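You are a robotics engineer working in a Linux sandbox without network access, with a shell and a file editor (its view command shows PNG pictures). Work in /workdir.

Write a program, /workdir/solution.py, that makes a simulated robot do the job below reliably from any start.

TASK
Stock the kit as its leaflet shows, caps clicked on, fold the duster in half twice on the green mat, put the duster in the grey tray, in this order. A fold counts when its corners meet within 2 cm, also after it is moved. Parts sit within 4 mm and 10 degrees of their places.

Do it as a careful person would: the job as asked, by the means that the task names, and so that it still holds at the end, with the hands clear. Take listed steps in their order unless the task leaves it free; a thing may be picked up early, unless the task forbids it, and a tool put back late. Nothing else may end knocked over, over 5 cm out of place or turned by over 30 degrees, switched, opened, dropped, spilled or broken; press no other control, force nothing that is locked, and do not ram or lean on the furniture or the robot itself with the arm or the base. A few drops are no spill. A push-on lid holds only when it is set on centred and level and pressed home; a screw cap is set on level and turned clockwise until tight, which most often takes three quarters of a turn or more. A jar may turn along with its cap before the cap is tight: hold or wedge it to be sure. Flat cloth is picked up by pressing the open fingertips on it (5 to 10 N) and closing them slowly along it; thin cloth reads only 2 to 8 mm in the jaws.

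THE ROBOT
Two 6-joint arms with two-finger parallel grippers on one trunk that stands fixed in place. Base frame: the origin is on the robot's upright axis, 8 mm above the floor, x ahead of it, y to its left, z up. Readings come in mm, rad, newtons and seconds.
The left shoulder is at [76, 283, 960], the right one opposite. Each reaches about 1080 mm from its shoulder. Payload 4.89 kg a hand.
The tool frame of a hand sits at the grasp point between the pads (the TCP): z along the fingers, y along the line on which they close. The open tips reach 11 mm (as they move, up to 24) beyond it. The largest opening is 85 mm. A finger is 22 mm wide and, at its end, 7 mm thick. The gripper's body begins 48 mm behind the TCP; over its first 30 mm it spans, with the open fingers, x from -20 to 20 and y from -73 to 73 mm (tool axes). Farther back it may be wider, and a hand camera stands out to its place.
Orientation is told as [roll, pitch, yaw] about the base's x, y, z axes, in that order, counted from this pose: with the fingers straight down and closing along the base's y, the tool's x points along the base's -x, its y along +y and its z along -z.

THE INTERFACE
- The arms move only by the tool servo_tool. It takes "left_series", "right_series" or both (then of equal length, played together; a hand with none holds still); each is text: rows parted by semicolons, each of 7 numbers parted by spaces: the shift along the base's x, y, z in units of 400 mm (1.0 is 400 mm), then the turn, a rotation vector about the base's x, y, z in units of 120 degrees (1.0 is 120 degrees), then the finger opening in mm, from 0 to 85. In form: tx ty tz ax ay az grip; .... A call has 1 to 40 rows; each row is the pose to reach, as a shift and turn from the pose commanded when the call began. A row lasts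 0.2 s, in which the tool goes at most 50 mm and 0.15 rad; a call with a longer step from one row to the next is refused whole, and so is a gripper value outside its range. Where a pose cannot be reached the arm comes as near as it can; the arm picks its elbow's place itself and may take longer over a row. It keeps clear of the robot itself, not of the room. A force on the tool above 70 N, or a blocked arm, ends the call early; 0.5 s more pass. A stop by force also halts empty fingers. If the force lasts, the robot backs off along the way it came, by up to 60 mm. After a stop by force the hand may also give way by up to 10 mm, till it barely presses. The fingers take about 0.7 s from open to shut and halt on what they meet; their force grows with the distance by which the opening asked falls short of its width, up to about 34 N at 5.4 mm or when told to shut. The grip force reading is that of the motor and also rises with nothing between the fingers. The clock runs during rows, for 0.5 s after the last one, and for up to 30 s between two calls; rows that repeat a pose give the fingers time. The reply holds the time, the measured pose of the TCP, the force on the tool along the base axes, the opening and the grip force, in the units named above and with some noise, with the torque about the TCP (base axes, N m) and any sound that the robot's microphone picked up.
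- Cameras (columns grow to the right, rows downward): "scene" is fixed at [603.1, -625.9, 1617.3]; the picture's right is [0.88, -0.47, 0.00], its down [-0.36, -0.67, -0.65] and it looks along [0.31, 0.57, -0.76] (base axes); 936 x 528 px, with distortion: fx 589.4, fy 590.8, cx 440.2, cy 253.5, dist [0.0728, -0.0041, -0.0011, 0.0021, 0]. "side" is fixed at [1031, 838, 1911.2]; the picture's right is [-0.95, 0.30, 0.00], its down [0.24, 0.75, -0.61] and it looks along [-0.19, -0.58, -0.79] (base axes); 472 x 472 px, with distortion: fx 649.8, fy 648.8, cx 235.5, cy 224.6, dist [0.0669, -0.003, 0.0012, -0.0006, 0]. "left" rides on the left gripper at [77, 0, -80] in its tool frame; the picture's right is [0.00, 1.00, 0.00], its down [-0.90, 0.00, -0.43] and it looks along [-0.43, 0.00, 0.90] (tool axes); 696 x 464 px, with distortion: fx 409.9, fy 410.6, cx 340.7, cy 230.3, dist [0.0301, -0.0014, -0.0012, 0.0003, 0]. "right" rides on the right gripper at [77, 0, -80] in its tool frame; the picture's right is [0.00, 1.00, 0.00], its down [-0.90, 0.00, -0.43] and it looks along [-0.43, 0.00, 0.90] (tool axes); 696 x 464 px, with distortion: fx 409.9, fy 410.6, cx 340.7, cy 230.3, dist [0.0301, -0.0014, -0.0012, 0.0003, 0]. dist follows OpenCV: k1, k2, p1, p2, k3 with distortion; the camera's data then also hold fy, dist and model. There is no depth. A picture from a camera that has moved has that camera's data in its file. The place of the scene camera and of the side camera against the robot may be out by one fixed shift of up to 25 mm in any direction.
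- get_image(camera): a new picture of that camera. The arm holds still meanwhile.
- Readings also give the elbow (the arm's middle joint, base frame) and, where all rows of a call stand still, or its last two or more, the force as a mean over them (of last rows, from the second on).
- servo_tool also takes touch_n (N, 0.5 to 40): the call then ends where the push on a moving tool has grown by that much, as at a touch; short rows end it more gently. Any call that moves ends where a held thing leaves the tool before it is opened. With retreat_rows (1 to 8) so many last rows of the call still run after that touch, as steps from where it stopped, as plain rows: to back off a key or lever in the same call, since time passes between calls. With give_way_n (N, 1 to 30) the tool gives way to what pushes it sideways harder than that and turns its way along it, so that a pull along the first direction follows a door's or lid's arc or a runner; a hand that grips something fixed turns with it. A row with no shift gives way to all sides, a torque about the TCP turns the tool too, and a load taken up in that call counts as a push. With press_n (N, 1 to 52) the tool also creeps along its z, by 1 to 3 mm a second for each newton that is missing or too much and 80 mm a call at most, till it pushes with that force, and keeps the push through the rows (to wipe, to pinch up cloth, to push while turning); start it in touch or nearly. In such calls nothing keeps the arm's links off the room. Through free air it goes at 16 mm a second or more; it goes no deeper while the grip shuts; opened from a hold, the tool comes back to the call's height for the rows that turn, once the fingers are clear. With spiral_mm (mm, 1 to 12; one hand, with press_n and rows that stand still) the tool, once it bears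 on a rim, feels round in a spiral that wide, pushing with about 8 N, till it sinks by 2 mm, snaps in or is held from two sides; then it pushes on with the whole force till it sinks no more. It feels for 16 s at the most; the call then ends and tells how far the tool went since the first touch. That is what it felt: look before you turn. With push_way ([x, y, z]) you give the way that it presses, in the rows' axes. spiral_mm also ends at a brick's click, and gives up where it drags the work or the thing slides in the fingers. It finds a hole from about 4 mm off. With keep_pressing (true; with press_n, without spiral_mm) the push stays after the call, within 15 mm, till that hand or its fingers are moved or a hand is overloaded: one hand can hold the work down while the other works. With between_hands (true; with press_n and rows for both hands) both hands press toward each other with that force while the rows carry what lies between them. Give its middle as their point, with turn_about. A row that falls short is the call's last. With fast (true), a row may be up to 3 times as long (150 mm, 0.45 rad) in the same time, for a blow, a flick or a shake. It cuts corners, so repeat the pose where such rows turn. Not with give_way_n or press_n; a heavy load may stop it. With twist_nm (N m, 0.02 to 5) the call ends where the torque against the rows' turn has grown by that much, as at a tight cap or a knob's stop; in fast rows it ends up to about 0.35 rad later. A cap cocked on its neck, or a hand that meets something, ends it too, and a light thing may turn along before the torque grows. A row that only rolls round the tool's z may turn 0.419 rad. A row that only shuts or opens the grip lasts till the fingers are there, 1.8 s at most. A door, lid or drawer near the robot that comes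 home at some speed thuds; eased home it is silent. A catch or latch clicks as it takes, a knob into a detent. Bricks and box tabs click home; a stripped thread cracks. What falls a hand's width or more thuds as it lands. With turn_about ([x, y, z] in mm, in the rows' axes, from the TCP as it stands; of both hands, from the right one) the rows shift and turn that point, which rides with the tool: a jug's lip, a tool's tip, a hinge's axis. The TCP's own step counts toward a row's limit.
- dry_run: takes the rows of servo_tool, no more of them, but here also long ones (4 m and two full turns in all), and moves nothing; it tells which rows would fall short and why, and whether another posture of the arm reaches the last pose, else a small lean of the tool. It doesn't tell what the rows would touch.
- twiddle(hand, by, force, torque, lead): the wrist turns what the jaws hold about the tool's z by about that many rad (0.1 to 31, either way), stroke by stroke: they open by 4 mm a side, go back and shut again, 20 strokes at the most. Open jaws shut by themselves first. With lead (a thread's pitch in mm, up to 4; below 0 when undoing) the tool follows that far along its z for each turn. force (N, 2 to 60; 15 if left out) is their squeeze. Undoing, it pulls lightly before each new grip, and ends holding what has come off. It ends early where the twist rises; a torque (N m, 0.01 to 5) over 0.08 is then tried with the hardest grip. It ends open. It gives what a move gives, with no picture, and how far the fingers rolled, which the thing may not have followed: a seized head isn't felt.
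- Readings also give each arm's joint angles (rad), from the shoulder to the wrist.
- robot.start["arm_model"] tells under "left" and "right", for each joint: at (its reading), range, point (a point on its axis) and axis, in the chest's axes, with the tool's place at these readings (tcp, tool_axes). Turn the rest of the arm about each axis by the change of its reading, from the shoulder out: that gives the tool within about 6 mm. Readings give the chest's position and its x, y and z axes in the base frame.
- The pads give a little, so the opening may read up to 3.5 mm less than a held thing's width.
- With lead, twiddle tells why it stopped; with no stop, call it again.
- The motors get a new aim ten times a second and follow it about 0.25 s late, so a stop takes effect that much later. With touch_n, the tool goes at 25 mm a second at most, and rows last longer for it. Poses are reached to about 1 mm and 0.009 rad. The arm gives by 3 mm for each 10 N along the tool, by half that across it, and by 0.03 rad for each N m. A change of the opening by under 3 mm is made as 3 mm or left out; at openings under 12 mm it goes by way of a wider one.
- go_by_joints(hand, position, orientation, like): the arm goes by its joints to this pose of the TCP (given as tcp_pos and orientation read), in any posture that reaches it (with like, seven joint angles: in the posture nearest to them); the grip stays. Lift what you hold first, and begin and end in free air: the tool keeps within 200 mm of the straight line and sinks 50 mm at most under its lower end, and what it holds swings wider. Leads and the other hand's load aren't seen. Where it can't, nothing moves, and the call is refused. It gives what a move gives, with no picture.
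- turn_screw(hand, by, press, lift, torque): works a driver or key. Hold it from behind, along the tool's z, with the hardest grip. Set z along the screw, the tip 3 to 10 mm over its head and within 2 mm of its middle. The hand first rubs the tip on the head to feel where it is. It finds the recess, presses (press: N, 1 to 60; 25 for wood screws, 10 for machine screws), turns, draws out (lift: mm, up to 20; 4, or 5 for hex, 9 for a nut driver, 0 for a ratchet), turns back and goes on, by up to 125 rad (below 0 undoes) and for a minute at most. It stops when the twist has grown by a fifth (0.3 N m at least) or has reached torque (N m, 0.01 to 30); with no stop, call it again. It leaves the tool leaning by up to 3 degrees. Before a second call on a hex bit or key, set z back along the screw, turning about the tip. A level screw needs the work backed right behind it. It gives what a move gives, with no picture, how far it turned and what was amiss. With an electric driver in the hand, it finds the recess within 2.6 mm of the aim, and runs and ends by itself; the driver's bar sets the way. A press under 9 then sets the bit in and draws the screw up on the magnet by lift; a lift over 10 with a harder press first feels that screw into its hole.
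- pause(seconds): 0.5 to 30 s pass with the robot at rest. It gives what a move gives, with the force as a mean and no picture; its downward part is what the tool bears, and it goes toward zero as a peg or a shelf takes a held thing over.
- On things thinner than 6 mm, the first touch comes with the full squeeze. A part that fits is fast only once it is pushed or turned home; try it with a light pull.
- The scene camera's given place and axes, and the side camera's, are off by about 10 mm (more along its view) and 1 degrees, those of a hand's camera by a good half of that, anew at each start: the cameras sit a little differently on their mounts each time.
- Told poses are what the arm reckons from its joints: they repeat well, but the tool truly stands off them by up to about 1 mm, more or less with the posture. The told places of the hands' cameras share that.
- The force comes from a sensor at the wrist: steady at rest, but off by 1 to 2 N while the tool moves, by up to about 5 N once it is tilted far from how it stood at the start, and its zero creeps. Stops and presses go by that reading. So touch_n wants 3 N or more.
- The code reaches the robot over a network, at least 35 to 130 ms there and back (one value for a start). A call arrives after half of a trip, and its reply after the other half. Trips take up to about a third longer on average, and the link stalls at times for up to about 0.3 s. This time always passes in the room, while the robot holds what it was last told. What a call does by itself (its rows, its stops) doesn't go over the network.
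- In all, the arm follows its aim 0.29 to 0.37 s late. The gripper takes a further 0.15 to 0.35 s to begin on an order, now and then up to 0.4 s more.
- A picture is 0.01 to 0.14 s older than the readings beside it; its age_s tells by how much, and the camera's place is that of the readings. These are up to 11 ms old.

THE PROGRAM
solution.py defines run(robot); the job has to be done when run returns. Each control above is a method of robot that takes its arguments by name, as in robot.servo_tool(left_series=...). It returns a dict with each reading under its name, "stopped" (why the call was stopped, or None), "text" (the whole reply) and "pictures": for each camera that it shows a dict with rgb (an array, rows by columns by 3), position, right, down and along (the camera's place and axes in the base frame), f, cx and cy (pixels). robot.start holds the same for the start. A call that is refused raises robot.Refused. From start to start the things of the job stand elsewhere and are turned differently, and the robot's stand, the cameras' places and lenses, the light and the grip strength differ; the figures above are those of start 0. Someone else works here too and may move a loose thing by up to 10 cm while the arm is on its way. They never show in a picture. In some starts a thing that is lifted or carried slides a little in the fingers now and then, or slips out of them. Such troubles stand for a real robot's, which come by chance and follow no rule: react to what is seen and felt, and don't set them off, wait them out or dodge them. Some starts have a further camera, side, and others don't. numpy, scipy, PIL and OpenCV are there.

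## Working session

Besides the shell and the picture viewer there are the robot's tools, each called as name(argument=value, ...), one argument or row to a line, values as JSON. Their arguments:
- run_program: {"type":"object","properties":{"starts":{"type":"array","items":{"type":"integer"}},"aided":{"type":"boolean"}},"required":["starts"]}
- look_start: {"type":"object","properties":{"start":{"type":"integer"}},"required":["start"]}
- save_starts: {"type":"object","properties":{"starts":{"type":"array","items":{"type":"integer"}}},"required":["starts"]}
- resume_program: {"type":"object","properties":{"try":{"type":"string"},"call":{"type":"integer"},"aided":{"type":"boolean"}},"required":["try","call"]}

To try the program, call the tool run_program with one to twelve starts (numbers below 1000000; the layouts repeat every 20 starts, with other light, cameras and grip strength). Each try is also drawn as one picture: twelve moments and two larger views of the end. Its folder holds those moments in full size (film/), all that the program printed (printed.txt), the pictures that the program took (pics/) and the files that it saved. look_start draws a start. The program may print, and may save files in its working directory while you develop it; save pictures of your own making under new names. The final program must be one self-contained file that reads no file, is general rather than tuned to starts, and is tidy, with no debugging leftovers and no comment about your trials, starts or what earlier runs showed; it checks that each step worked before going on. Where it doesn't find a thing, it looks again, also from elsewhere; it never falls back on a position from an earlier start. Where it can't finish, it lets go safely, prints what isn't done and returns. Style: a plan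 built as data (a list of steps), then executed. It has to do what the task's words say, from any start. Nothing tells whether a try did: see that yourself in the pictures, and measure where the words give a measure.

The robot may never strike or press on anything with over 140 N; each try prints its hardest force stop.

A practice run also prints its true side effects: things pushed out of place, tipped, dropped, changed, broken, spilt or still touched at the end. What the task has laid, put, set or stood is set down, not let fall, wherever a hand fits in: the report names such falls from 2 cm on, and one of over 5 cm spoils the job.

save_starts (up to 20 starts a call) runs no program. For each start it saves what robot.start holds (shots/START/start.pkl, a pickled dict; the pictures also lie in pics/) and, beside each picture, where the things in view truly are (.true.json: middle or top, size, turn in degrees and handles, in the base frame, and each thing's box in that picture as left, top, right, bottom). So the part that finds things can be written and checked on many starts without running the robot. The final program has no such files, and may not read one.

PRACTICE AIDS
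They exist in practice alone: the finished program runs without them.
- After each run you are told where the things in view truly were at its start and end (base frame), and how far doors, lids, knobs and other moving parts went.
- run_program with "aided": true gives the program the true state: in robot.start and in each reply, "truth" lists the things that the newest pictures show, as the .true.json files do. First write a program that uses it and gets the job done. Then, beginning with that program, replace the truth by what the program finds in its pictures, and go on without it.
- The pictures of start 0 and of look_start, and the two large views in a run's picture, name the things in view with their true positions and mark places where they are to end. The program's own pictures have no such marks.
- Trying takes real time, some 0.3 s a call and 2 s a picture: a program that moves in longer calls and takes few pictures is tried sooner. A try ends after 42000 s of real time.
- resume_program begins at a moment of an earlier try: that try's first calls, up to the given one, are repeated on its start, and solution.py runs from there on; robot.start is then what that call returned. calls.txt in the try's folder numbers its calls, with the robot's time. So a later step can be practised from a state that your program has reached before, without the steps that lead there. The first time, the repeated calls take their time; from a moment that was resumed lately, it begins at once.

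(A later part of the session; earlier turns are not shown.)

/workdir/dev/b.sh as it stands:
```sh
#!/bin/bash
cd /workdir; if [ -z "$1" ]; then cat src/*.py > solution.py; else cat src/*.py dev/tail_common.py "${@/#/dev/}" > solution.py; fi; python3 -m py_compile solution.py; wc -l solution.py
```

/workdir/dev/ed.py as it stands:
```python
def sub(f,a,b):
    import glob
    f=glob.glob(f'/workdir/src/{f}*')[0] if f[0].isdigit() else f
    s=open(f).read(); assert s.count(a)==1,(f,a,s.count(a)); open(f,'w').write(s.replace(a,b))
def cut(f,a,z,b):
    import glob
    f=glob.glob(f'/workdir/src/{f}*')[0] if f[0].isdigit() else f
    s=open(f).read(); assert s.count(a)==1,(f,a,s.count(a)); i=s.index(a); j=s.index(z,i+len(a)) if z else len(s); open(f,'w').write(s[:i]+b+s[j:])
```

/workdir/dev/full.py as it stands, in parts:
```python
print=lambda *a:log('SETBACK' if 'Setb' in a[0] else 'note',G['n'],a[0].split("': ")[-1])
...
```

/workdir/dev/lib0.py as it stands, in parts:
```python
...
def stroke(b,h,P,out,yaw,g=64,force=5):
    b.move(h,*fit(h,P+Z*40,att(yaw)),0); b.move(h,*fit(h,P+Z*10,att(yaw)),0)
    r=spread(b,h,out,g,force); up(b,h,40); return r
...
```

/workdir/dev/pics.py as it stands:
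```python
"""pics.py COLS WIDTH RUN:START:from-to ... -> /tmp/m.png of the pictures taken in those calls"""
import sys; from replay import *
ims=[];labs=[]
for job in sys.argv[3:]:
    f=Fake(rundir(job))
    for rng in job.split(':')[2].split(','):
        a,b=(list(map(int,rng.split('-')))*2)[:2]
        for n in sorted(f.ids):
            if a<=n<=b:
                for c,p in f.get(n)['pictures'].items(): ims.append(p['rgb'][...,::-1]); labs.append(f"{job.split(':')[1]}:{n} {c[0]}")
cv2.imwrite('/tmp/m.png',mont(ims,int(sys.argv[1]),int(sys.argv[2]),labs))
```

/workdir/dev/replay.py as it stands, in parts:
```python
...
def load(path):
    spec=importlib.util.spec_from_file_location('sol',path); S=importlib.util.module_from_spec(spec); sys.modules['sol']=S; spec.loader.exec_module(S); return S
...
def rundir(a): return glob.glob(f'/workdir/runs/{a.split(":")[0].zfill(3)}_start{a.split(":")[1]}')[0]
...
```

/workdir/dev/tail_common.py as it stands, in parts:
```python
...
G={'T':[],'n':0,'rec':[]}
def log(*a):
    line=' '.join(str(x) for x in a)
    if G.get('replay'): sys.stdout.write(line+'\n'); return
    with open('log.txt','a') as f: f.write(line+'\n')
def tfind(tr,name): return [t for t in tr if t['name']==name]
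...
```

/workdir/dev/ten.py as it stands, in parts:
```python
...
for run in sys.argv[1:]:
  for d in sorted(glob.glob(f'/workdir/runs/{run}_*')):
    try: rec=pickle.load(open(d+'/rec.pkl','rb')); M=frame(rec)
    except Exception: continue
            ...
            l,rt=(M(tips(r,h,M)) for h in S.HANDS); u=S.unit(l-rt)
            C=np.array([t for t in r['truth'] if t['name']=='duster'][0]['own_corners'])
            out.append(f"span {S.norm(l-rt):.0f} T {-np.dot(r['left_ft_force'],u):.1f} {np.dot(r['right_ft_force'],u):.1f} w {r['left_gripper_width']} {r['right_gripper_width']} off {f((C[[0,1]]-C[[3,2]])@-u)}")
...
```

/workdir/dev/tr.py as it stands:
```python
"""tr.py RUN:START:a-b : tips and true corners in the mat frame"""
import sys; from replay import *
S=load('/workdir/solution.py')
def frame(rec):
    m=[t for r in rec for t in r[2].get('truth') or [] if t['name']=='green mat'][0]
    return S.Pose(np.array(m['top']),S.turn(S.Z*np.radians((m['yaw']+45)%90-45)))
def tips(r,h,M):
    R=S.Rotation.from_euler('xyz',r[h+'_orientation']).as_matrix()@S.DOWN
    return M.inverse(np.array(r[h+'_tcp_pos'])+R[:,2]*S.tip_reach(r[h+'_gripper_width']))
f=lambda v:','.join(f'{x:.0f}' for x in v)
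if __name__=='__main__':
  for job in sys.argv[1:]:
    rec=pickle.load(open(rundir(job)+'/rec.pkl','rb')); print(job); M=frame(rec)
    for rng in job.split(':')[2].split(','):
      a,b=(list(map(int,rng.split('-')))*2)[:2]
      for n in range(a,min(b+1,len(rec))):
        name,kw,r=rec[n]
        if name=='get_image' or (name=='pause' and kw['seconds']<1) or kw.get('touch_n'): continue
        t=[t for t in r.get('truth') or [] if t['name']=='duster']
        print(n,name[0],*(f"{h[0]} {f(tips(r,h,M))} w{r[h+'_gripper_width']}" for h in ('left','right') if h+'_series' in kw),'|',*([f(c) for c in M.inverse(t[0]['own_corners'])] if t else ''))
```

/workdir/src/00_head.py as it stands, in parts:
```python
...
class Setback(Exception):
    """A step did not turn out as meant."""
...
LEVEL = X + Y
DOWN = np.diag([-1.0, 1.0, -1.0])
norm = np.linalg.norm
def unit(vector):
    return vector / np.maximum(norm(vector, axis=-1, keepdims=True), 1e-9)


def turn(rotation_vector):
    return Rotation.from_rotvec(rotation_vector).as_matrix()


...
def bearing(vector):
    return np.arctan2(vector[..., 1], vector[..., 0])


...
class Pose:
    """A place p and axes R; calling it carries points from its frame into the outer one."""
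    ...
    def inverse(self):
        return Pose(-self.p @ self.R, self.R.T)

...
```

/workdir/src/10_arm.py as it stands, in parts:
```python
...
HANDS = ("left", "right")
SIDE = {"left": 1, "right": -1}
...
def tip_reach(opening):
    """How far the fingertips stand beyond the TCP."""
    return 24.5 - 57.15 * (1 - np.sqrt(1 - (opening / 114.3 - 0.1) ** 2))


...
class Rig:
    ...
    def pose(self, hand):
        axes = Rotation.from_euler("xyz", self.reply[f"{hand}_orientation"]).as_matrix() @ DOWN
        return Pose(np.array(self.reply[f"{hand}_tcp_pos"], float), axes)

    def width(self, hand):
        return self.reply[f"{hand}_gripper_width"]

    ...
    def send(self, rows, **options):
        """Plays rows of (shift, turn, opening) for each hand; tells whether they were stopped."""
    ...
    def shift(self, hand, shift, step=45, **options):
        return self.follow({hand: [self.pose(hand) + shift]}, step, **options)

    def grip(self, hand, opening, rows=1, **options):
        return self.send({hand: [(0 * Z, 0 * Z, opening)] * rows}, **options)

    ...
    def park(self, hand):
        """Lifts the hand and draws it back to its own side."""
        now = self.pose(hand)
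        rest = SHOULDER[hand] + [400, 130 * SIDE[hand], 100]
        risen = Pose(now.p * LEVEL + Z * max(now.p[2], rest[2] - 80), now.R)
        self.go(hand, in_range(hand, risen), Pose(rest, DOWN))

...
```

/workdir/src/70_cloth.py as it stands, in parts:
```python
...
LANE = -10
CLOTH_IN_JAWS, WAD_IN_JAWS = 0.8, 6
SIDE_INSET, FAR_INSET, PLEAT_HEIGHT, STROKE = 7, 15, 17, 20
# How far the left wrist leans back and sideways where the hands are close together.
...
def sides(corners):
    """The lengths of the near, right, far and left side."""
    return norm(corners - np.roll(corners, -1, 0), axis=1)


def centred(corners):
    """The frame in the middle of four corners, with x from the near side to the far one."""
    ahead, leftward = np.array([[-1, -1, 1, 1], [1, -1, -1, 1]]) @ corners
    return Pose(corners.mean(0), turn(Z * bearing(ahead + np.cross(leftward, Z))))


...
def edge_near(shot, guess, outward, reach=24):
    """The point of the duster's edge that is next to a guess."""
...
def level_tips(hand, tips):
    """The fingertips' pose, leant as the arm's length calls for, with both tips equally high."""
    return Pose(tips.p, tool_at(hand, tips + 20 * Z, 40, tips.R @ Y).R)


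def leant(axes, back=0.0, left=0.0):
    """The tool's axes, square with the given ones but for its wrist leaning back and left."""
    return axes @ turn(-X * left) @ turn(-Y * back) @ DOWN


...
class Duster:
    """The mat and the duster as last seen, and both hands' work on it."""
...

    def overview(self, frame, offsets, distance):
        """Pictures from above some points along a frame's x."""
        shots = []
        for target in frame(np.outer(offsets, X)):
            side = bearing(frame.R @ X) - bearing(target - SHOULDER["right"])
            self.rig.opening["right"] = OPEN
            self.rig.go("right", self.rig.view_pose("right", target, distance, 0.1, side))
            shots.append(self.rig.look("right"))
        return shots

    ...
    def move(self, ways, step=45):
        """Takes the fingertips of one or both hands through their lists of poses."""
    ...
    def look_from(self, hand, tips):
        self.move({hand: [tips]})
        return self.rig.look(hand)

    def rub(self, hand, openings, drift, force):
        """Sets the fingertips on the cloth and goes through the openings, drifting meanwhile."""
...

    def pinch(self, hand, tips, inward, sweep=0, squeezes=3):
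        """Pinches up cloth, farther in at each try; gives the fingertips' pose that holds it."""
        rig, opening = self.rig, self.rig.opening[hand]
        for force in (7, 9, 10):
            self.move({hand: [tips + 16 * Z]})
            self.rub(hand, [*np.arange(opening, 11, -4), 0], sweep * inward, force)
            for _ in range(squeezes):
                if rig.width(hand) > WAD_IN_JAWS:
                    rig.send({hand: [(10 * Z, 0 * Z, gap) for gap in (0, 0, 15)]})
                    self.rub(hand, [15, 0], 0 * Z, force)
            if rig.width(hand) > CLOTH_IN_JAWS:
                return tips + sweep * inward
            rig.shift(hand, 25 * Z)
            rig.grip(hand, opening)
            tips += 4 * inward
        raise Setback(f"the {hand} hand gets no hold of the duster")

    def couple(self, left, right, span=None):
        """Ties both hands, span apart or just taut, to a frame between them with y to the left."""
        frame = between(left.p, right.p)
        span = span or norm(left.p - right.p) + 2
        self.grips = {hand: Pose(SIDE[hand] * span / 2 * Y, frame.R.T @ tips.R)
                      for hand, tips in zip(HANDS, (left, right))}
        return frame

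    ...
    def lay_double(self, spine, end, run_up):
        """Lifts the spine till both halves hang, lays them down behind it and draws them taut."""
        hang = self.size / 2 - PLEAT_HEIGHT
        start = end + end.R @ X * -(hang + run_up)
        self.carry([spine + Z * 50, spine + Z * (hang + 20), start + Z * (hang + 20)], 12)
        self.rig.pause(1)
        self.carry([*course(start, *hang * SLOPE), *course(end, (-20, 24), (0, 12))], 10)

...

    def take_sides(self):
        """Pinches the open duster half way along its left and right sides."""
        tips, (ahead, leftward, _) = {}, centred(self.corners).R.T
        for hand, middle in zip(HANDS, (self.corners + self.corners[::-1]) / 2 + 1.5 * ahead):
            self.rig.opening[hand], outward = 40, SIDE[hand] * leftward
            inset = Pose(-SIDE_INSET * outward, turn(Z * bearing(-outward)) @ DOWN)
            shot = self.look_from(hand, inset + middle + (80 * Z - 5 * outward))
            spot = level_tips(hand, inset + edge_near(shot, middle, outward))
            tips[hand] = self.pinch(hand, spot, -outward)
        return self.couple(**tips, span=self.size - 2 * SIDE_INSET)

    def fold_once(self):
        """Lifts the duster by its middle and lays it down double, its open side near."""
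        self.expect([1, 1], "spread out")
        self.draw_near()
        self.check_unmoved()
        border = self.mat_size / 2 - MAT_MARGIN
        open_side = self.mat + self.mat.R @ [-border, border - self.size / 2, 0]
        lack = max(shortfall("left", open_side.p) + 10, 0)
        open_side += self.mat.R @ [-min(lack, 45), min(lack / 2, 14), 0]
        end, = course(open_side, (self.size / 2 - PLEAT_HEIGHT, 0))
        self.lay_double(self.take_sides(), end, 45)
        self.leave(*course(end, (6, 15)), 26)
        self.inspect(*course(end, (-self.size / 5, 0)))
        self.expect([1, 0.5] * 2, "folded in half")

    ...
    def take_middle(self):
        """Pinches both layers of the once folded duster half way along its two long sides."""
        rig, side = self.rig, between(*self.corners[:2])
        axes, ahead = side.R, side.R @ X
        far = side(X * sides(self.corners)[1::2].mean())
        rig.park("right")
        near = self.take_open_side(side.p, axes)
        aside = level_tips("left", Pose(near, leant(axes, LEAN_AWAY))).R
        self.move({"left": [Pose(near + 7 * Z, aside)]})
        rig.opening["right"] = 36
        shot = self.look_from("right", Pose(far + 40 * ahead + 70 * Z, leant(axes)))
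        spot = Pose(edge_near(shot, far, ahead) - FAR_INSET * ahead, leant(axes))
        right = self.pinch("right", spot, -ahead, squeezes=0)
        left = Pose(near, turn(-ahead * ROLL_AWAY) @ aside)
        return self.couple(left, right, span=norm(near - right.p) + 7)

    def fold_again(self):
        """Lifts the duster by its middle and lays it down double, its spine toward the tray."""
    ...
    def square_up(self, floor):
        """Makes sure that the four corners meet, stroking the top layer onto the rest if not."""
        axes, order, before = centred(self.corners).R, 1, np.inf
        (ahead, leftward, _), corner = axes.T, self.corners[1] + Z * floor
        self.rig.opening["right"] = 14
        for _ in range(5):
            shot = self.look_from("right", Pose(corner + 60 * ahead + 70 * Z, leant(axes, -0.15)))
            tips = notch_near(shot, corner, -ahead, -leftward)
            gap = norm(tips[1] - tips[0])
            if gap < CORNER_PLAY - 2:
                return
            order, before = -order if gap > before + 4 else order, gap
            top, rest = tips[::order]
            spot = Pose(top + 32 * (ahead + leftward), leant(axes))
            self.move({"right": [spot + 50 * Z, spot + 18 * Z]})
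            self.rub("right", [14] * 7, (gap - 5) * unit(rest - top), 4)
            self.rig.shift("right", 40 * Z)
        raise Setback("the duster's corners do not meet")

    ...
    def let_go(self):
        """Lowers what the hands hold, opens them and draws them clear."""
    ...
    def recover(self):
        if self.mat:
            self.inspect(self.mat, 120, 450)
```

View /tmp/m.png

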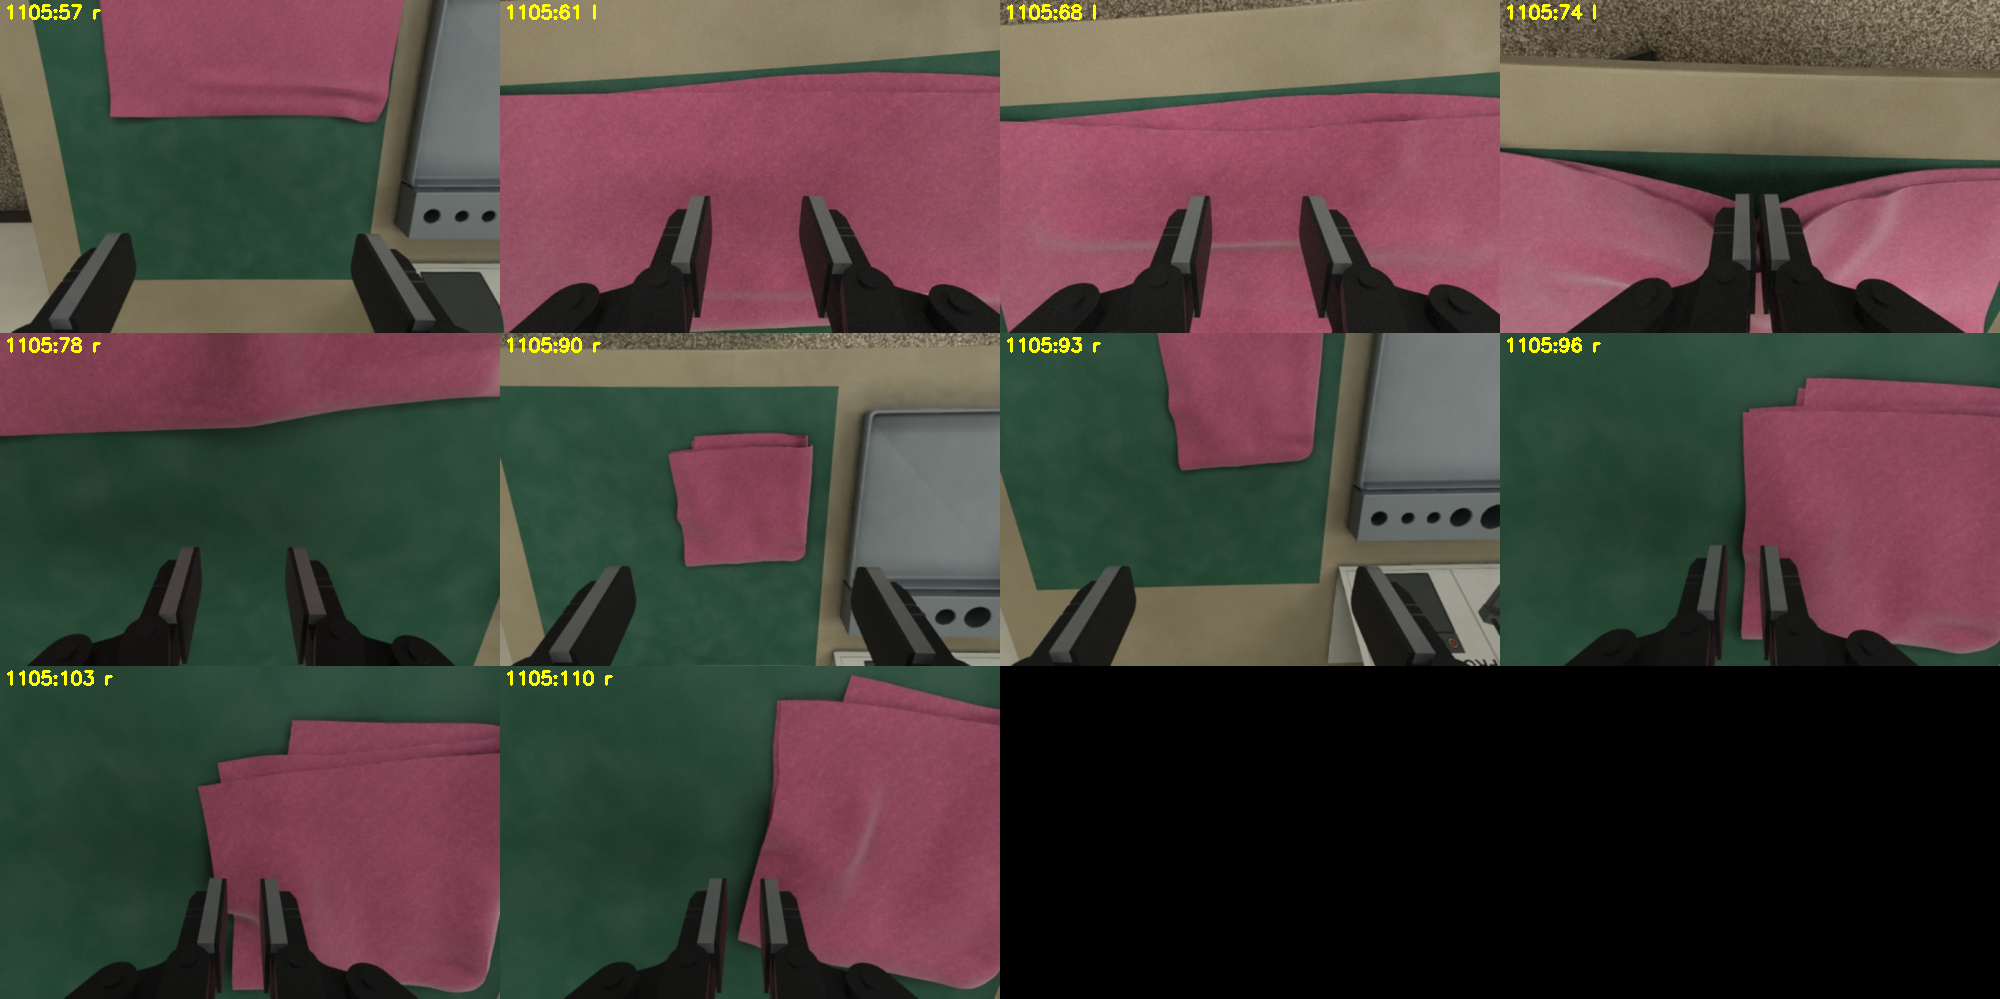

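```bash
cd /workdir/dev; python3 tr.py 071:1105:31-57 071:1101:38-52; rm -f /tmp/m.png; python3 pics.py 4 500 071:1105:26-57; grep -h "^insp" ../runs/0{55,56,57,58,59,60,62,65,71}_*/log.txt | grep -E "open 0.(4|5)" | sed -E 's/.*f1 ([0-9]+ [0-9]+) all.*top ([0-9]+).*sides (\[[^]]*\]).*/\1 t\2 \3/' | paste -sd'|' 
```

```text
071:1105:31-57
32 s l -26,142,170 w40.3 | -189,116,1 -127,-205,1 200,-129,1 140,166,1
35 s l -23,129,80 w40.3 | -189,116,1 -127,-205,1 200,-129,1 140,166,1
38 s l -26,142,16 w40.3 | -189,116,1 -127,-205,1 200,-129,1 140,166,1
40 s l -25,142,1 w2.9 | -167,142,2 -129,-197,1 199,-130,1 117,180,1
41 s r 34,-154,79 w40.3 | -167,142,2 -129,-197,1 199,-130,1 117,180,1
44 s r 36,-165,16 w40.3 | -167,142,2 -129,-197,1 199,-130,1 117,180,1
46 s r 37,-164,1 w2.9 | -166,139,1 -116,-197,1 188,-139,1 117,180,1
47 s l -241,191,167 w2.9 r -245,-125,164 w2.6 | -252,214,30 -254,-124,7 -252,-125,11 -223,199,22
48 p | -247,214,29 -247,-124,7 -246,-125,11 -220,199,22
49 s l -49,190,11 w2.9 r -51,-127,12 w2.9 | -188,212,2 -207,-128,2 -199,-130,1 -194,200,1
50 s l -41,239,165 w25.6 r -45,-176,164 w25.6 | -184,213,2 -207,-127,2 -199,-130,1 -190,200,1
51 s l -105,529,303 w25.6 | -184,213,2 -207,-127,2 -199,-130,1 -190,200,1
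52 s r -162,33,277 w85.1 | -184,213,2 -207,-127,2 -199,-130,1 -190,200,1
55 s r -21,32,277 w85.1 | -184,213,2 -207,-127,2 -199,-130,1 -190,200,1
071:1101:38-52
38 s l -15,167,15 w40.4 | -179,143,1 -121,-179,1 207,-107,1 151,190,1
40 s l -14,166,1 w2.4 | -167,159,2 -121,-178,1 207,-107,1 132,202,1
41 s r 43,-128,78 w40.0 | -167,159,2 -121,-178,1 207,-107,1 132,202,1
44 s r 45,-141,15 w40.0 | -167,159,2 -121,-178,1 207,-107,1 132,202,1
46 s r 44,-141,1 w2.9 | -167,156,1 -108,-179,1 195,-117,1 132,202,1
47 s l -244,187,166 w2.4 r -241,-129,163 w2.9 | -258,200,12 -247,-137,7 -245,-131,11 -241,196,17
48 p | -253,199,12 -243,-136,7 -242,-132,11 -237,196,17
49 s l -50,189,11 w2.4 r -49,-128,11 w2.9 | -203,201,3 -203,-137,2 -197,-133,1 -192,198,1
50 s l -46,239,164 w26.4 r -41,-178,164 w25.6 | -202,201,3 -200,-139,2 -194,-133,1 -191,197,1
51 s l -180,757,293 w26.4 | -202,201,3 -200,-139,2 -194,-133,1 -191,197,1
52 s r -162,29,275 w85.2 | -202,201,3 -200,-139,2 -194,-133,1 -191,197,1
10 10 t13 [336,168,341,167]|9 7 t10 [338,167,335,166]|29 13 t15 [329,161,333,173]|9 11 t15 [338,168,336,167]|10 8 t12 [338,168,338,167]|10 10 t12 [338,167,338,167]|23 9 t18 [338,168,336,149]|10 10 t13 [339,168,339,167]|12 6 t14 [338,168,338,162]|10 12 t15 [335,168,340,167]|10 8 t10 [336,168,339,167]|9 8 t10 [333,167,334,166]|9 8 t11 [338,168,336,167]|9 8 t10 [339,168,338,166]|11 9 t13 [336,168,339,167]|9 8 t10 [339,167,336,166]|13 8 t12 [338,168,335,153]|8 9 t10 [338,167,336,164]|10 8 t11 [338,168,336,167]|9 7 t11 [333,167,336,166]|15 5 t15 [338,167,342,166]|13 11 t15 [335,167,339,167]|12 7 t16 [339,168,341,165]|13 8 t14 [338,168,338,164]|9 7 t12 [338,166,336,167]|10 7 t11 [336,167,335,165]|10 8 t10 [338,168,335,168]|9 8 t11 [338,168,339,167]|57 5 t31 [335,168,345,168]|57 5 t31 [335,167,345,168]|57 5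 t31 [335,167,347,167]|18 4 t26 [339,167,342,171]|18 4 t26 [339,167,342,171]|18 4 t26 [339,168,342,171]|10 8 t11 [338,167,332,168]|10 8 t12 [335,167,336,164]|9 12 t14 [339,167,339,167]|10 8 t11 [339,168,338,167]|12 8 t14 [338,168,341,165]|10 7 t11 [338,168,339,165]|10 6 t12 [339,166,339,166]|14 5 t16 [338,168,338,168]|10 8 t12 [339,168,338,166]|8 8 t11 [338,168,338,167]|9 5 t12 [338,168,335,167]|9 6 t13 [338,170,338,167]|10 6 t11 [338,167,336,166]|9 9 t10 [338,168,333,167]|8 9 t10 [339,168,336,168]|9 11 t13 [338,168,338,167]|10 8 t11 [338,167,336,167]|9 8 t10 [338,167,335,168]|9 6 t12 [333,168,336,167]|10 13 t15 [338,167,338,165]|9 8 t10 [338,166,336,165]|9 8 t11 [339,168,336,167]|11 11 t13 [336,168,336,165]|10 9 t10 [336,166,336,166]|9 8 t12 [338,170,335,165]|10 8 t12 [339,168,335,167]|9 7 t11 [339,168,336,165]|12 9 t13 [338,167,338,167]|10 7 t12 [338,167,336,167]|10 9 t10 [335,165,338,167]|14 8 t13 [338,168,333,154]|10 9 t11 [336,167,338,167]|11 8 t11 [335,167,338,167]|12 7 t12 [335,167,336,167]|9 13 t14 [338,167,336,167]|9 9 t12 [338,168,335,165]|9 8 t10 [336,168,338,166]
```

View /tmp/m.png

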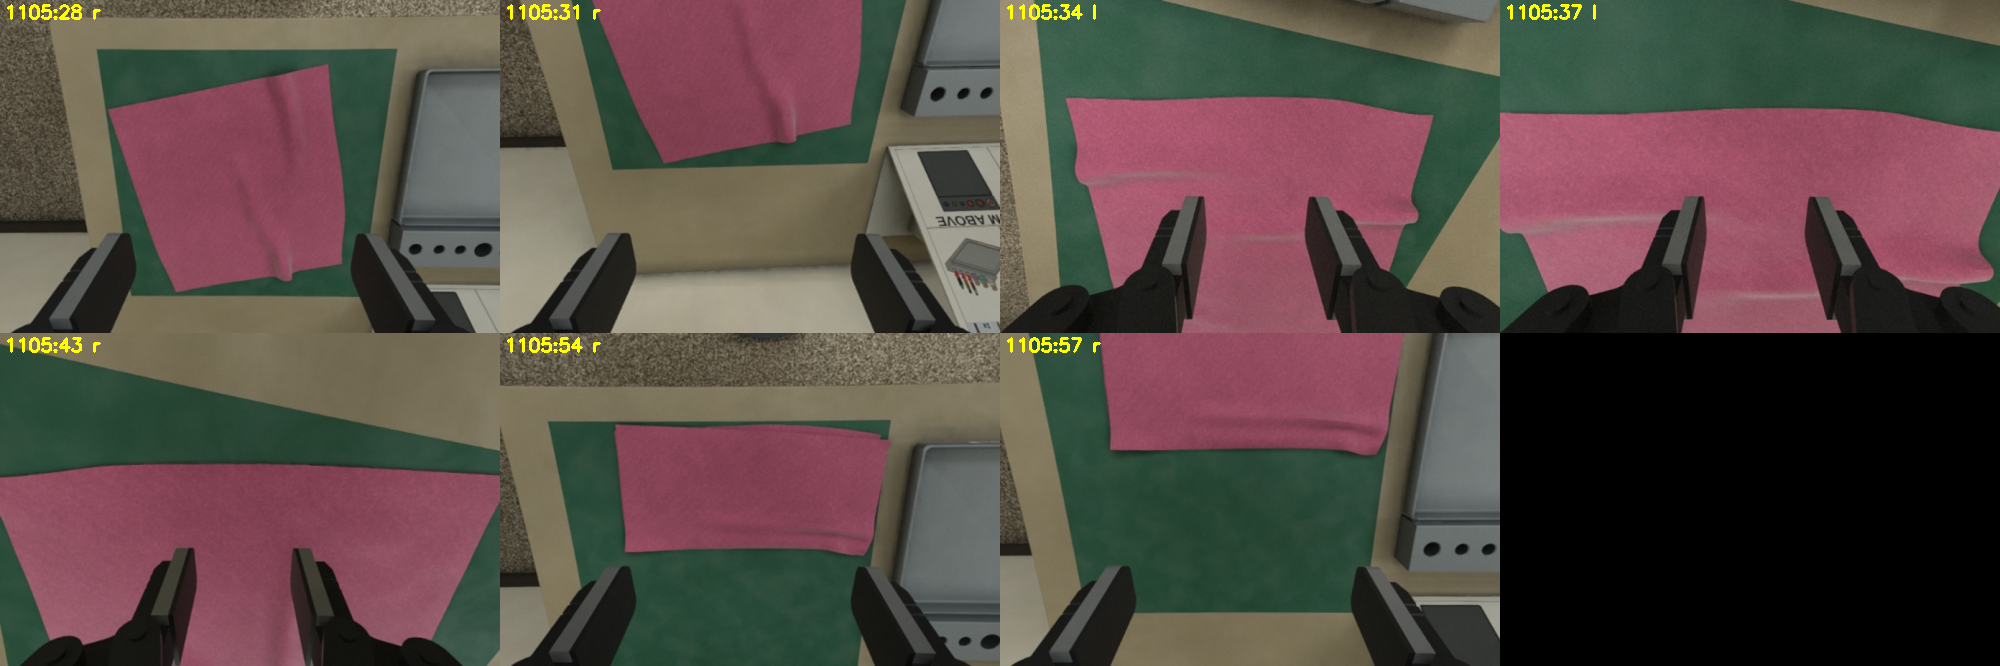

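```bash
cd /workdir/dev; cat > gat.py <<'E'
import sys,glob,re; from tr import *
rows=[]
for run in sys.argv[1:]:
  for d in sorted(glob.glob(f'/workdir/runs/{run}_*')):
    try: rec=pickle.load(open(d+'/rec.pkl','rb')); M=frame(rec)
    except Exception: continue
    L=open(d+'/log.txt').read().split('\n')
    P=[l.split() for l in L if l.startswith(' pinch')][:2]
    if len(P)<2 or P[1][2]!='right': continue
    C=lambda n:M.inverse(np.array([t for t in rec[n][2]['truth'] if t['name']=='duster'][0]['own_corners']))
    n0=max(int(l.split()[1]) for l in L if l.startswith(('find','insp')) and int(l.split()[1])<int(P[0][1]))
    n1=int(P[1][1]); I=[l for l in L if l.startswith('insp') and int(l.split()[1])>n1]
    if not I: continue
    a,b,h=C(n0),C(n1),C(n1+2); ln=lambda c,i,j:S.norm(c[i]-c[j])
    s=eval(re.search(r'sides (\[[^]]*\])',I[0])[1]); f1=re.search(r'f1 (\d+) (\d+)',I[0]).groups()
    fin=[re.search(r' all (\d+)',l)[1] for l in I[1:]]
    rows.append((s[3],f"{d.split('/')[-1].replace('_start',':')} L w{P[0][3]} len {ln(b,0,3):.0f} z {h[0,2]:.0f},{h[3,2]:.0f} side {s[3]} f {f1[0]} {fin[-1:]}"))
    rows.append((s[1],f"{d.split('/')[-1].replace('_start',':')} R w{P[1][3]} len {ln(b,1,2):.0f} z {h[1,2]:.0f},{h[2,2]:.0f} side {s[1]} f {f1[1]} {fin[-1:]}"))
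rows.sort()
for r in rows[:16]: print(r[1])
for side in 'LR':
    v=np.array([[float(x) for x in re.search(r'w([\d.]+) len (\d+) z (\d+),(\d+)',r[1]).groups()] for r in rows[16:] if f' {side} ' in r[1]])
    print(side,len(v),np.percentile(v,[0,10,50,90,100],axis=0).T.round(1).tolist())
E
python3 gat.py 052 053 054 055 056 057 058 059 060 062 065 071
```

```text
056:10 L w2.4 len 301 z 15,1 side 149 f 23 ['34']
056:53 L w2.7 len 282 z 27,20 side 153 f 13 ['51']
052:15 L w1.6 len 311 z 23,12 side 154 f 12 ['6']
071:1105 L w2.9 len 286 z 29,22 side 154 f 14 ['39']
054:53 R w2.7 len 306 z 8,12 side 161 f 10 ['291']
055:43 R w2.9 len 308 z 8,12 side 161 f 13 []
056:15 L w3.2 len 292 z 13,19 side 162 f 12 []
056:55 L w2.9 len 304 z 12,18 side 164 f 8 ['7']
057:53 L w2.4 len 304 z 12,18 side 164 f 13 ['10']
059:201 L w2.8 len 307 z 12,17 side 164 f 10 ['8']
052:40 L w2.3 len 304 z 13,18 side 165 f 10 ['96']
052:43 R w2.9 len 308 z 9,13 side 165 f 8 ['16']
054:112 L w2.6 len 303 z 12,17 side 165 f 9 ['41']
057:15 L w2.4 len 302 z 15,19 side 165 f 12 []
058:201 L w2.8 len 307 z 12,18 side 165 f 10 []
060:1 L w3.2 len 304 z 11,16 side 165 f 12 ['8']
L 74 [[2.0, 2.3, 2.8, 3.2, 4.8], [301.0, 303.0, 304.0, 306.0, 307.0], [10.0, 11.0, 12.0, 13.0, 26.0], [1.0, 16.0, 17.0, 18.0, 20.0]]
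R 84 [[1.9, 2.0, 2.8, 2.9, 4.1], [305.0, 308.0, 309.0, 310.0, 311.0], [6.0, 7.0, 8.0, 9.0, 10.0], [10.0, 10.0, 11.0, 12.0, 14.0]]
```

```bash
cd /workdir/dev; python3 state.py 071:1105:35; cat > x.py <<'E'
def test(rig,d,kit):
    def C(): return np.array(tfind(G['T'],'duster')[0]['own_corners'])
    for op,off in ((40,0),(40,0),(34,0),(46,0),(34,3),(40,3),(46,3),(34,-3),(40,-3),(46,-3),(30,0),(30,3),(30,-3),(37,0),(43,0)):
        out=[]
        for hand,(i,j) in (('left',(0,3)),('right',(1,2))):
            c=C()*LEVEL+Z*d.mat.p[2]; ahead=unit(c[j]-c[i]); outward=SIDE[hand]*np.cross(Z,ahead)
            middle=(c[i]+c[j])/2+(1.5+off)*ahead; l0=norm(c[i]-c[j])
            rig.opening[hand]=op
            inset = Pose(-SIDE_INSET * outward, turn(Z * bearing(-outward)) @ DOWN)
            shot = d.look_from(hand, inset + middle + (80 * Z - 5 * outward))
            spot = level_tips(hand, inset + edge_near(shot, middle, outward))
            d.move({hand: [spot + 16 * Z]})
            d.rub(hand, [*np.arange(op, 11, -4), 0], 0*Z, 7)
            c=C(); w=rig.width(hand); l1=norm(c[i]-c[j])
            rig.shift(hand,12*Z); rig.grip(hand,40); rig.shift(hand,40*Z)
            for k,s in ((i,-1),(j,1)):
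                c=C()*LEVEL+Z*d.mat.p[2]; rig.opening[hand]=14
                sp=Pose(c[k]-s*45*ahead-25*outward,spot.R)
                d.move({hand:[sp+40*Z,sp+14*Z]}); d.rub(hand,[14]*6,s*ahead*(338-l1)/2,3); rig.shift(hand,35*Z)
            out.append(f'{hand[0]} {l0:.0f}>{l1:.0f} w{w}')
        log('G',op,off,*out)
E
./b.sh c_common.py st.py x.py
```

```text
1782 solution.py
```

resume_program(
  try="071_start1105",
  call=35,
  aided=true,
)

```text
start 1105: the program ran to its end; ended at 950 s after 510 calls; force stops 0; side effects: none; picture: runs/072_start1105/film.png
truly, at the start (base frame, mm): contact cleaner bottle middle [393.0, 719.0, 772.0], turned 56.0 degrees; screen cleaner bottle middle [656.0, 662.0, 772.0], turned -172.0 degrees; swab tube middle [569.0, 651.0, 772.0], turned 145.0 degrees; soft brush middle [552.0, 573.0, 790.0], turned -75.0 degrees; brass brush middle [610.0, 588.0, 790.0], turned -75.0 degrees; contact pen middle [668.0, 604.0, 787.0], turned -75.0 degrees; bottle cap middle [373.0, 446.0, 741.0], turned 172.0 degrees; bottle cap middle [611.0, 733.0, 741.0], turned 28.0 degrees; bottle cap middle [478.0, 615.0, 741.0], turned -98.0 degrees; pen cap middle [445.0, 561.0, 741.0], turned 56.0 degrees; duster middle [699.0, 55.0, 735.0], its own corners [[478.0, 130.0, 734.0], [616.0, -167.0, 734.0], [915.0, -14.0, 734.0], [786.0, 258.0, 734.0]], 97% lying open; green mat top [690.0, 63.0, 733.0], turned -76.0 degrees; grey tray top [542.0, 397.0, 736.0], turned -76.0 degrees; brush holder middle [610.0, 588.0, 746.0], turned -75.0 degrees; cleaning kit middle [574.0, 405.0, 752.0], turned -76.0 degrees; small microphone middle [357.0, 779.0, 747.0], turned -79.0 degrees
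truly, at the end (base frame, mm): contact cleaner bottle middle [393.0, 719.0, 772.0], turned 56.0 degrees; screen cleaner bottle middle [656.0, 662.0, 772.0], turned -172.0 degrees; swab tube middle [569.0, 651.0, 772.0], turned 145.0 degrees; soft brush middle [552.0, 573.0, 790.0], turned -75.0 degrees; brass brush middle [610.0, 588.0, 790.0], turned -75.0 degrees; contact pen middle [668.0, 604.0, 787.0], turned -75.0 degrees; bottle cap middle [373.0, 446.0, 741.0], turned 172.0 degrees; bottle cap middle [611.0, 733.0, 741.0], turned 28.0 degrees; bottle cap middle [478.0, 615.0, 741.0], turned -98.0 degrees; pen cap middle [445.0, 561.0, 741.0], turned 56.0 degrees; duster middle [698.0, 59.0, 734.0], its own corners [[473.0, 129.0, 735.0], [631.0, -167.0, 734.0], [919.0, -11.0, 735.0], [767.0, 283.0, 734.0]], 97% lying open; green mat top [690.0, 63.0, 733.0], turned -76.0 degrees; grey tray top [542.0, 397.0, 736.0], turned -76.0 degrees; cleaning kit middle [574.0, 405.0, 752.0], turned -76.0 degrees; cleaning kit leaflet middle [850.0, 560.0, 865.0], turned -76.0 degrees; brush holder middle [610.0, 588.0, 746.0], turned -75.0 degrees
```

```bash
cd /workdir/dev; cat ../runs/072*/log.txt
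```

```text
G 40 0 l 334>305 w2.9 r 336>307 w2.9
G 40 0 l 329>307 w2.9 r 331>310 w2.9
G 34 0 l 332>310 w1.9 r 330>310 w2.6
G 46 0 l 329>304 w2.6 r 331>305 w2.6
G 34 3 l 326>306 w4.8 r 332>310 w1.9
G 40 3 l 326>305 w2.9 r 332>305 w2.9
G 46 3 l 325>305 w2.6 r 330>306 w2.6
G 34 -3 l 332>310 w2.6 r 329>310 w1.9
G 40 -3 l 330>304 w2.9 r 330>305 w2.9
G 46 -3 l 326>304 w2.6 r 330>305 w2.6
G 30 0 l 332>310 w1.9 r 330>311 w3.2
G 30 3 l 328>310 w1.9 r 326>310 w2.6
G 30 -3 l 330>308 w1.9 r 329>311 w2.6
G 37 0 l 325>305 w2.6 r 330>311 w2.9
G 43 0 l 328>304 w2.6 r 328>306 w2.6
```

```bash
cd /workdir/dev; python3 - <<'E'
from tr import *
for job in ('071:1105','056:53','056:15','056:10','071:1101'):
    d=rundir(job); rec=pickle.load(open(d+'/rec.pkl','rb')); M=frame(rec)
    n=[int(l.split()[1]) for l in open(d+'/log.txt') if l.startswith(' pinch')][0]
    print(job,n)
    for k in range(n-(2 if job[:3]=='071' else 6),n+1):
        name,kw,r=rec[k]; t=[t for t in r.get('truth') or [] if t['name']=='duster']
        if name!='servo_tool': continue
        print(' ',k,{a:b for a,b in kw.items() if 'series' not in a and 'way' not in a},r['time_s'],f(tips(r,'left',M)),r['left_orientation'],r['left_ft_force'],r['left_gripper_width'],[f(c) for c in M.inverse(t[0]['own_corners'])[::3]])
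rec=pickle.load(open(rundir('072:1105')+'/rec.pkl','rb')); M=frame(rec)
for k in range(4,7):
    name,kw,r=rec[k]; t=[t for t in r.get('truth') or [] if t['name']=='duster']
    print(' ',k,r['time_s'],f(tips(r,'left',M)),r['left_orientation'],r['left_ft_force'],r['left_gripper_width'],[f(c) for c in M.inverse(t[0]['own_corners'])[::3]])
E
```

```text
071:1105 40
  38 {} 64.1 -26,142,16 [-0.002, 0.0, -1.131] [-0.2, 0.1, -0.1] 40.3 ['-189,116,1', '140,166,1']
  39 {'touch_n': 4} 65.7 -26,142,2 [-0.002, 0.0, -1.131] [-0.5, 0.1, 1.9] 40.3 ['-189,116,1', '140,166,1']
  40 {'press_n': 7} 75.1 -25,142,1 [0.002, -0.007, -1.129] [0.6, -1.1, 4.1] 2.9 ['-167,142,2', '117,180,1']
056:53 37
  32 {} 62.9 -28,138,80 [0.145, -0.092, -1.574] [0.4, -0.6, 0.2] 39.4 ['-194,129,2', '136,173,1']
  35 {} 66.0 -29,147,15 [-0.002, -0.253, -1.564] [-0.1, -0.5, -0.4] 39.4 ['-194,129,2', '136,173,1']
  36 {'touch_n': 4} 67.4 -29,147,4 [-0.002, -0.253, -1.564] [-0.4, -0.9, 1.4] 39.4 ['-194,129,2', '136,173,1']
  37 {'press_n': 7} 76.0 -29,145,5 [-0.002, -0.253, -1.564] [-3.4, -2.2, 6.6] 2.7 ['-170,154,2', '110,189,1']
056:15 37
  32 {} 62.5 -10,155,79 [0.19, -0.241, -1.289] [-0.2, 0.8, -0.2] 40.0 ['-179,146,2', '151,187,1']
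  35 {} 65.9 -12,162,14 [-0.005, -0.34, -1.267] [-0.3, 0.4, -0.5] 40.0 ['-179,146,2', '151,187,1']
  36 {'touch_n': 4} 67.4 -11,162,4 [-0.007, -0.341, -1.267] [-0.3, 0.4, 1.0] 40.0 ['-179,146,2', '151,187,1']
  37 {'press_n': 7} 75.7 -11,161,4 [-0.003, -0.345, -1.269] [-1.1, -0.2, 7.1] 3.2 ['-166,164,3', '122,205,1']
056:10 37
  32 {} 59.9 -14,131,80 [0.203, -0.189, -1.664] [-1.3, -0.8, 0.0] 39.9 ['-181,130,2', '151,160,1']
  35 {} 62.6 -15,141,15 [-0.002, -0.342, -1.639] [-1.3, -0.7, 0.3] 39.9 ['-181,130,2', '151,160,1']
  36 {'touch_n': 4} 64.2 -15,142,6 [-0.002, -0.342, -1.637] [-1.2, -1.2, 1.4] 39.9 ['-181,130,2', '151,160,1']
  37 {'press_n': 7} 68.3 -15,139,5 [0.003, -0.347, -1.646] [-4.3, -2.2, 8.1] 2.4 ['-167,150,2', '134,174,1']
071:1101 40
  38 {} 65.2 -15,167,15 [0.002, -0.002, -1.262] [0.9, 0.3, 0.3] 40.4 ['-179,143,1', '151,190,1']
  39 {'touch_n': 4} 66.7 -14,167,1 [0.002, -0.002, -1.262] [0.3, 0.0, 1.1] 40.4 ['-179,143,1', '151,190,1']
  40 {'press_n': 7} 71.6 -14,166,1 [0.005, -0.003, -1.263] [1.0, 0.4, 7.5] 2.4 ['-167,159,2', '132,202,1']
  4 65.1 -24,144,15 [0.0, -0.002, -1.174] [0.1, 0.3, 0.2] 40.3 ['-189,116,1', '140,166,1']
  5 66.7 -24,144,1 [-0.002, 0.0, -1.175] [-0.8, 0.2, 2.3] 40.3 ['-189,116,1', '140,166,1']
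  6 75.8 -23,144,1 [0.003, -0.002, -1.174] [1.7, 0.5, 6.3] 2.9 ['-178,132,2', '123,176,1']
```

```bash
cd /workdir/dev; python3 state.py 071:1105:40 056:53:37; python3 - <<'E'
from ed import *
sub('70','''    def overview(self, frame, offsets, distance):''','''    def overview(self, frame, offsets, distance, tilt=0.1):''')
sub('70','''target, distance, 0.1, side))''','''target, distance, tilt, side))''')
sub('70','''CLOTH_IN_JAWS, WAD_IN_JAWS = 0.8, 6
''','''CLOTH_IN_JAWS, WAD_IN_JAWS, MOST_GATHERED = 0.8, 6, 39
''')
sub('70','''    def pinch(self, hand, tips''','''    def stroke(self, hand, spot, drift):
        """Slides the cloth that lies uppermost at a spot."""
        self.rig.opening[hand] = 14
        self.move({hand: [spot + 50 * Z, spot + 18 * Z]})
        self.rub(hand, [14] * 7, drift, 4)
        self.rig.shift(hand, 40 * Z)

    def pinch(self, hand, tips''')
sub('70','''            spot = Pose(top + 32 * (ahead + leftward), leant(axes))
            self.move({"right": [spot + 50 * Z, spot + 18 * Z]})
            self.rub("right", [14] * 7, (gap - 5) * unit(rest - top), 4)
            self.rig.shift("right", 40 * Z)
''','''            spot = Pose(top + 32 * (ahead + leftward), leant(axes))
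            self.stroke("right", spot, (gap - 5) * unit(rest - top))
''')
cut('70','    def take_sides(self):','    def fold_once(self):','''    def take_side(self, hand):
        """Pinches the open duster half way along that hand's side."""
        ahead, leftward, _ = centred(self.corners).R.T
        middle = (self.corners + self.corners[::-1])[HANDS.index(hand)] / 2 + 1.5 * ahead
        self.rig.opening[hand], outward = 40, SIDE[hand] * leftward
        inset = Pose(-SIDE_INSET * outward, turn(Z * bearing(-outward)) @ DOWN)
        shot = self.look_from(hand, inset + middle + (80 * Z - 5 * outward))
        spot = level_tips(hand, inset + edge_near(shot, middle, outward))
        return self.pinch(hand, spot, -outward)

    def check_pleat(self, tips):
        """Sees that the left hand has gathered one pleat only; if not, smooths that side again."""
        ahead, leftward, _ = centred(self.corners).R.T
        shots = self.overview(Pose(tips.p, turn(Z * bearing(leftward))), [0], 460, 0.7)
        corners = patch_corners(shots, self.mat, "pink")
        gathered = sides(self.corners)[3] - sides(corners)[3]
        if gathered > MOST_GATHERED:
            self.rig.park("right")
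            self.rig.send({"left": [(12 * Z, 0 * Z, gap) for gap in (0, 0, 40)]})
            self.rig.shift("left", 40 * Z)
            for corner, way in zip(corners[::3], (-ahead, ahead)):
                spot = Pose(corner - 60 * way - 25 * leftward, tips.R)
                self.stroke("left", spot, way * (gathered / 2 + 3))
            raise Setback("the left hand has gathered too much of the duster")

''')
sub('70','''        self.lay_double(self.take_sides(), end, 45)
''','''        left = self.take_side("left")
        self.check_pleat(left)
        spine = self.couple(left, self.take_side("right"), self.size - 2 * SIDE_INSET)
        self.lay_double(spine, end, 45)
''')
sub('70','span=norm(near - right.p) + 7','norm(near - right.p) + 7')
E
cat >> c_common.py <<'E'
_cp=Duster.check_pleat
def _cp2(d,tips):
    global patch_corners
    old=patch_corners
    def pc(*a):
        c=old(*a); L=tfind(G['T'],'duster'); C=np.array(L[0]['own_corners']) if L else np.zeros((4,3))
        log('note gath %.0f true_len %.0f'%(sides(d.corners)[3]-sides(c)[3],norm(C[0]-C[3]))); return c
    patch_corners=pc
    try: return _cp(d,tips)
    finally: patch_corners=old
Duster.check_pleat=_cp2
E
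cat > x.py <<'E'
def test(rig,d,kit):
    p=rig.pose('left'); tips=Pose(p(Z*tip_reach(0))*LEVEL+Z*d.mat.p[2],p.R)
    try: d.check_pleat(tips)
    except Setback as s:
        log('SETBACK',s); d.let_go(); d.recover(); d.fold_once(); d.fold_again()
E
./b.sh c_common.py st.py x.py; grep -n "def fold_once" -B3 -A3 ../src/70_cloth.py
```

```text
1799 solution.py
287-                self.stroke("left", spot, way * (gathered / 2 + 3))
288-            raise Setback("the left hand has gathered too much of the duster")
289-
290:    def fold_once(self):
291-        """Lifts the duster by its middle and lays it down double, its open side near."""
292-        self.expect([1, 1], "spread out")
293-        self.draw_near()
```

resume_program(
  try="071_start1105",
  call=40,
  aided=true,
)

```text
start 1105: the program ran to its end; ended at 267 s after 92 calls; force stops 0; side effects: none; picture: runs/073_start1105/film.png
truly, at the start (base frame, mm): contact cleaner bottle middle [393.0, 719.0, 772.0], turned 56.0 degrees; screen cleaner bottle middle [656.0, 662.0, 772.0], turned -172.0 degrees; swab tube middle [569.0, 651.0, 772.0], turned 145.0 degrees; soft brush middle [552.0, 573.0, 790.0], turned -75.0 degrees; brass brush middle [610.0, 588.0, 790.0], turned -75.0 degrees; contact pen middle [668.0, 604.0, 787.0], turned -75.0 degrees; bottle cap middle [373.0, 446.0, 741.0], turned 172.0 degrees; bottle cap middle [611.0, 733.0, 741.0], turned 28.0 degrees; bottle cap middle [478.0, 615.0, 741.0], turned -98.0 degrees; pen cap middle [445.0, 561.0, 741.0], turned 56.0 degrees; duster middle [699.0, 55.0, 735.0], its own corners [[478.0, 130.0, 734.0], [616.0, -167.0, 734.0], [915.0, -14.0, 734.0], [786.0, 258.0, 734.0]], 97% lying open; green mat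 top [690.0, 63.0, 733.0], turned -76.0 degrees; grey tray top [542.0, 397.0, 736.0], turned -76.0 degrees; brush holder middle [610.0, 588.0, 746.0], turned -75.0 degrees; cleaning kit middle [574.0, 405.0, 752.0], turned -76.0 degrees; small microphone middle [357.0, 779.0, 747.0], turned -79.0 degrees
truly, at the end (base frame, mm): contact cleaner bottle middle [393.0, 719.0, 772.0], turned 56.0 degrees; screen cleaner bottle middle [656.0, 662.0, 772.0], turned -172.0 degrees; swab tube middle [569.0, 651.0, 772.0], turned 145.0 degrees; soft brush middle [552.0, 573.0, 790.0], turned -75.0 degrees; brass brush middle [610.0, 588.0, 790.0], turned -75.0 degrees; contact pen middle [668.0, 604.0, 787.0], turned -75.0 degrees; bottle cap middle [373.0, 446.0, 741.0], turned 172.0 degrees; bottle cap middle [611.0, 733.0, 741.0], turned 28.0 degrees; bottle cap middle [478.0, 615.0, 741.0], turned -98.0 degrees; pen cap middle [445.0, 561.0, 741.0], turned 56.0 degrees; duster middle [598.0, 139.0, 736.0], its own corners [[544.0, 48.0, 734.0], [539.0, 38.0, 739.0], [541.0, 42.0, 737.0], [545.0, 44.0, 735.0]], 27% lying open; green mat top [690.0, 63.0, 733.0], turned -76.0 degrees; grey tray top [542.0, 397.0, 736.0], turned -76.0 degrees; brush holder middle [610.0, 588.0, 746.0], turned -75.0 degrees; cleaning kit middle [574.0, 405.0, 752.0], turned -76.0 degrees; small microphone middle [357.0, 779.0, 747.0], turned -79.0 degrees
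```

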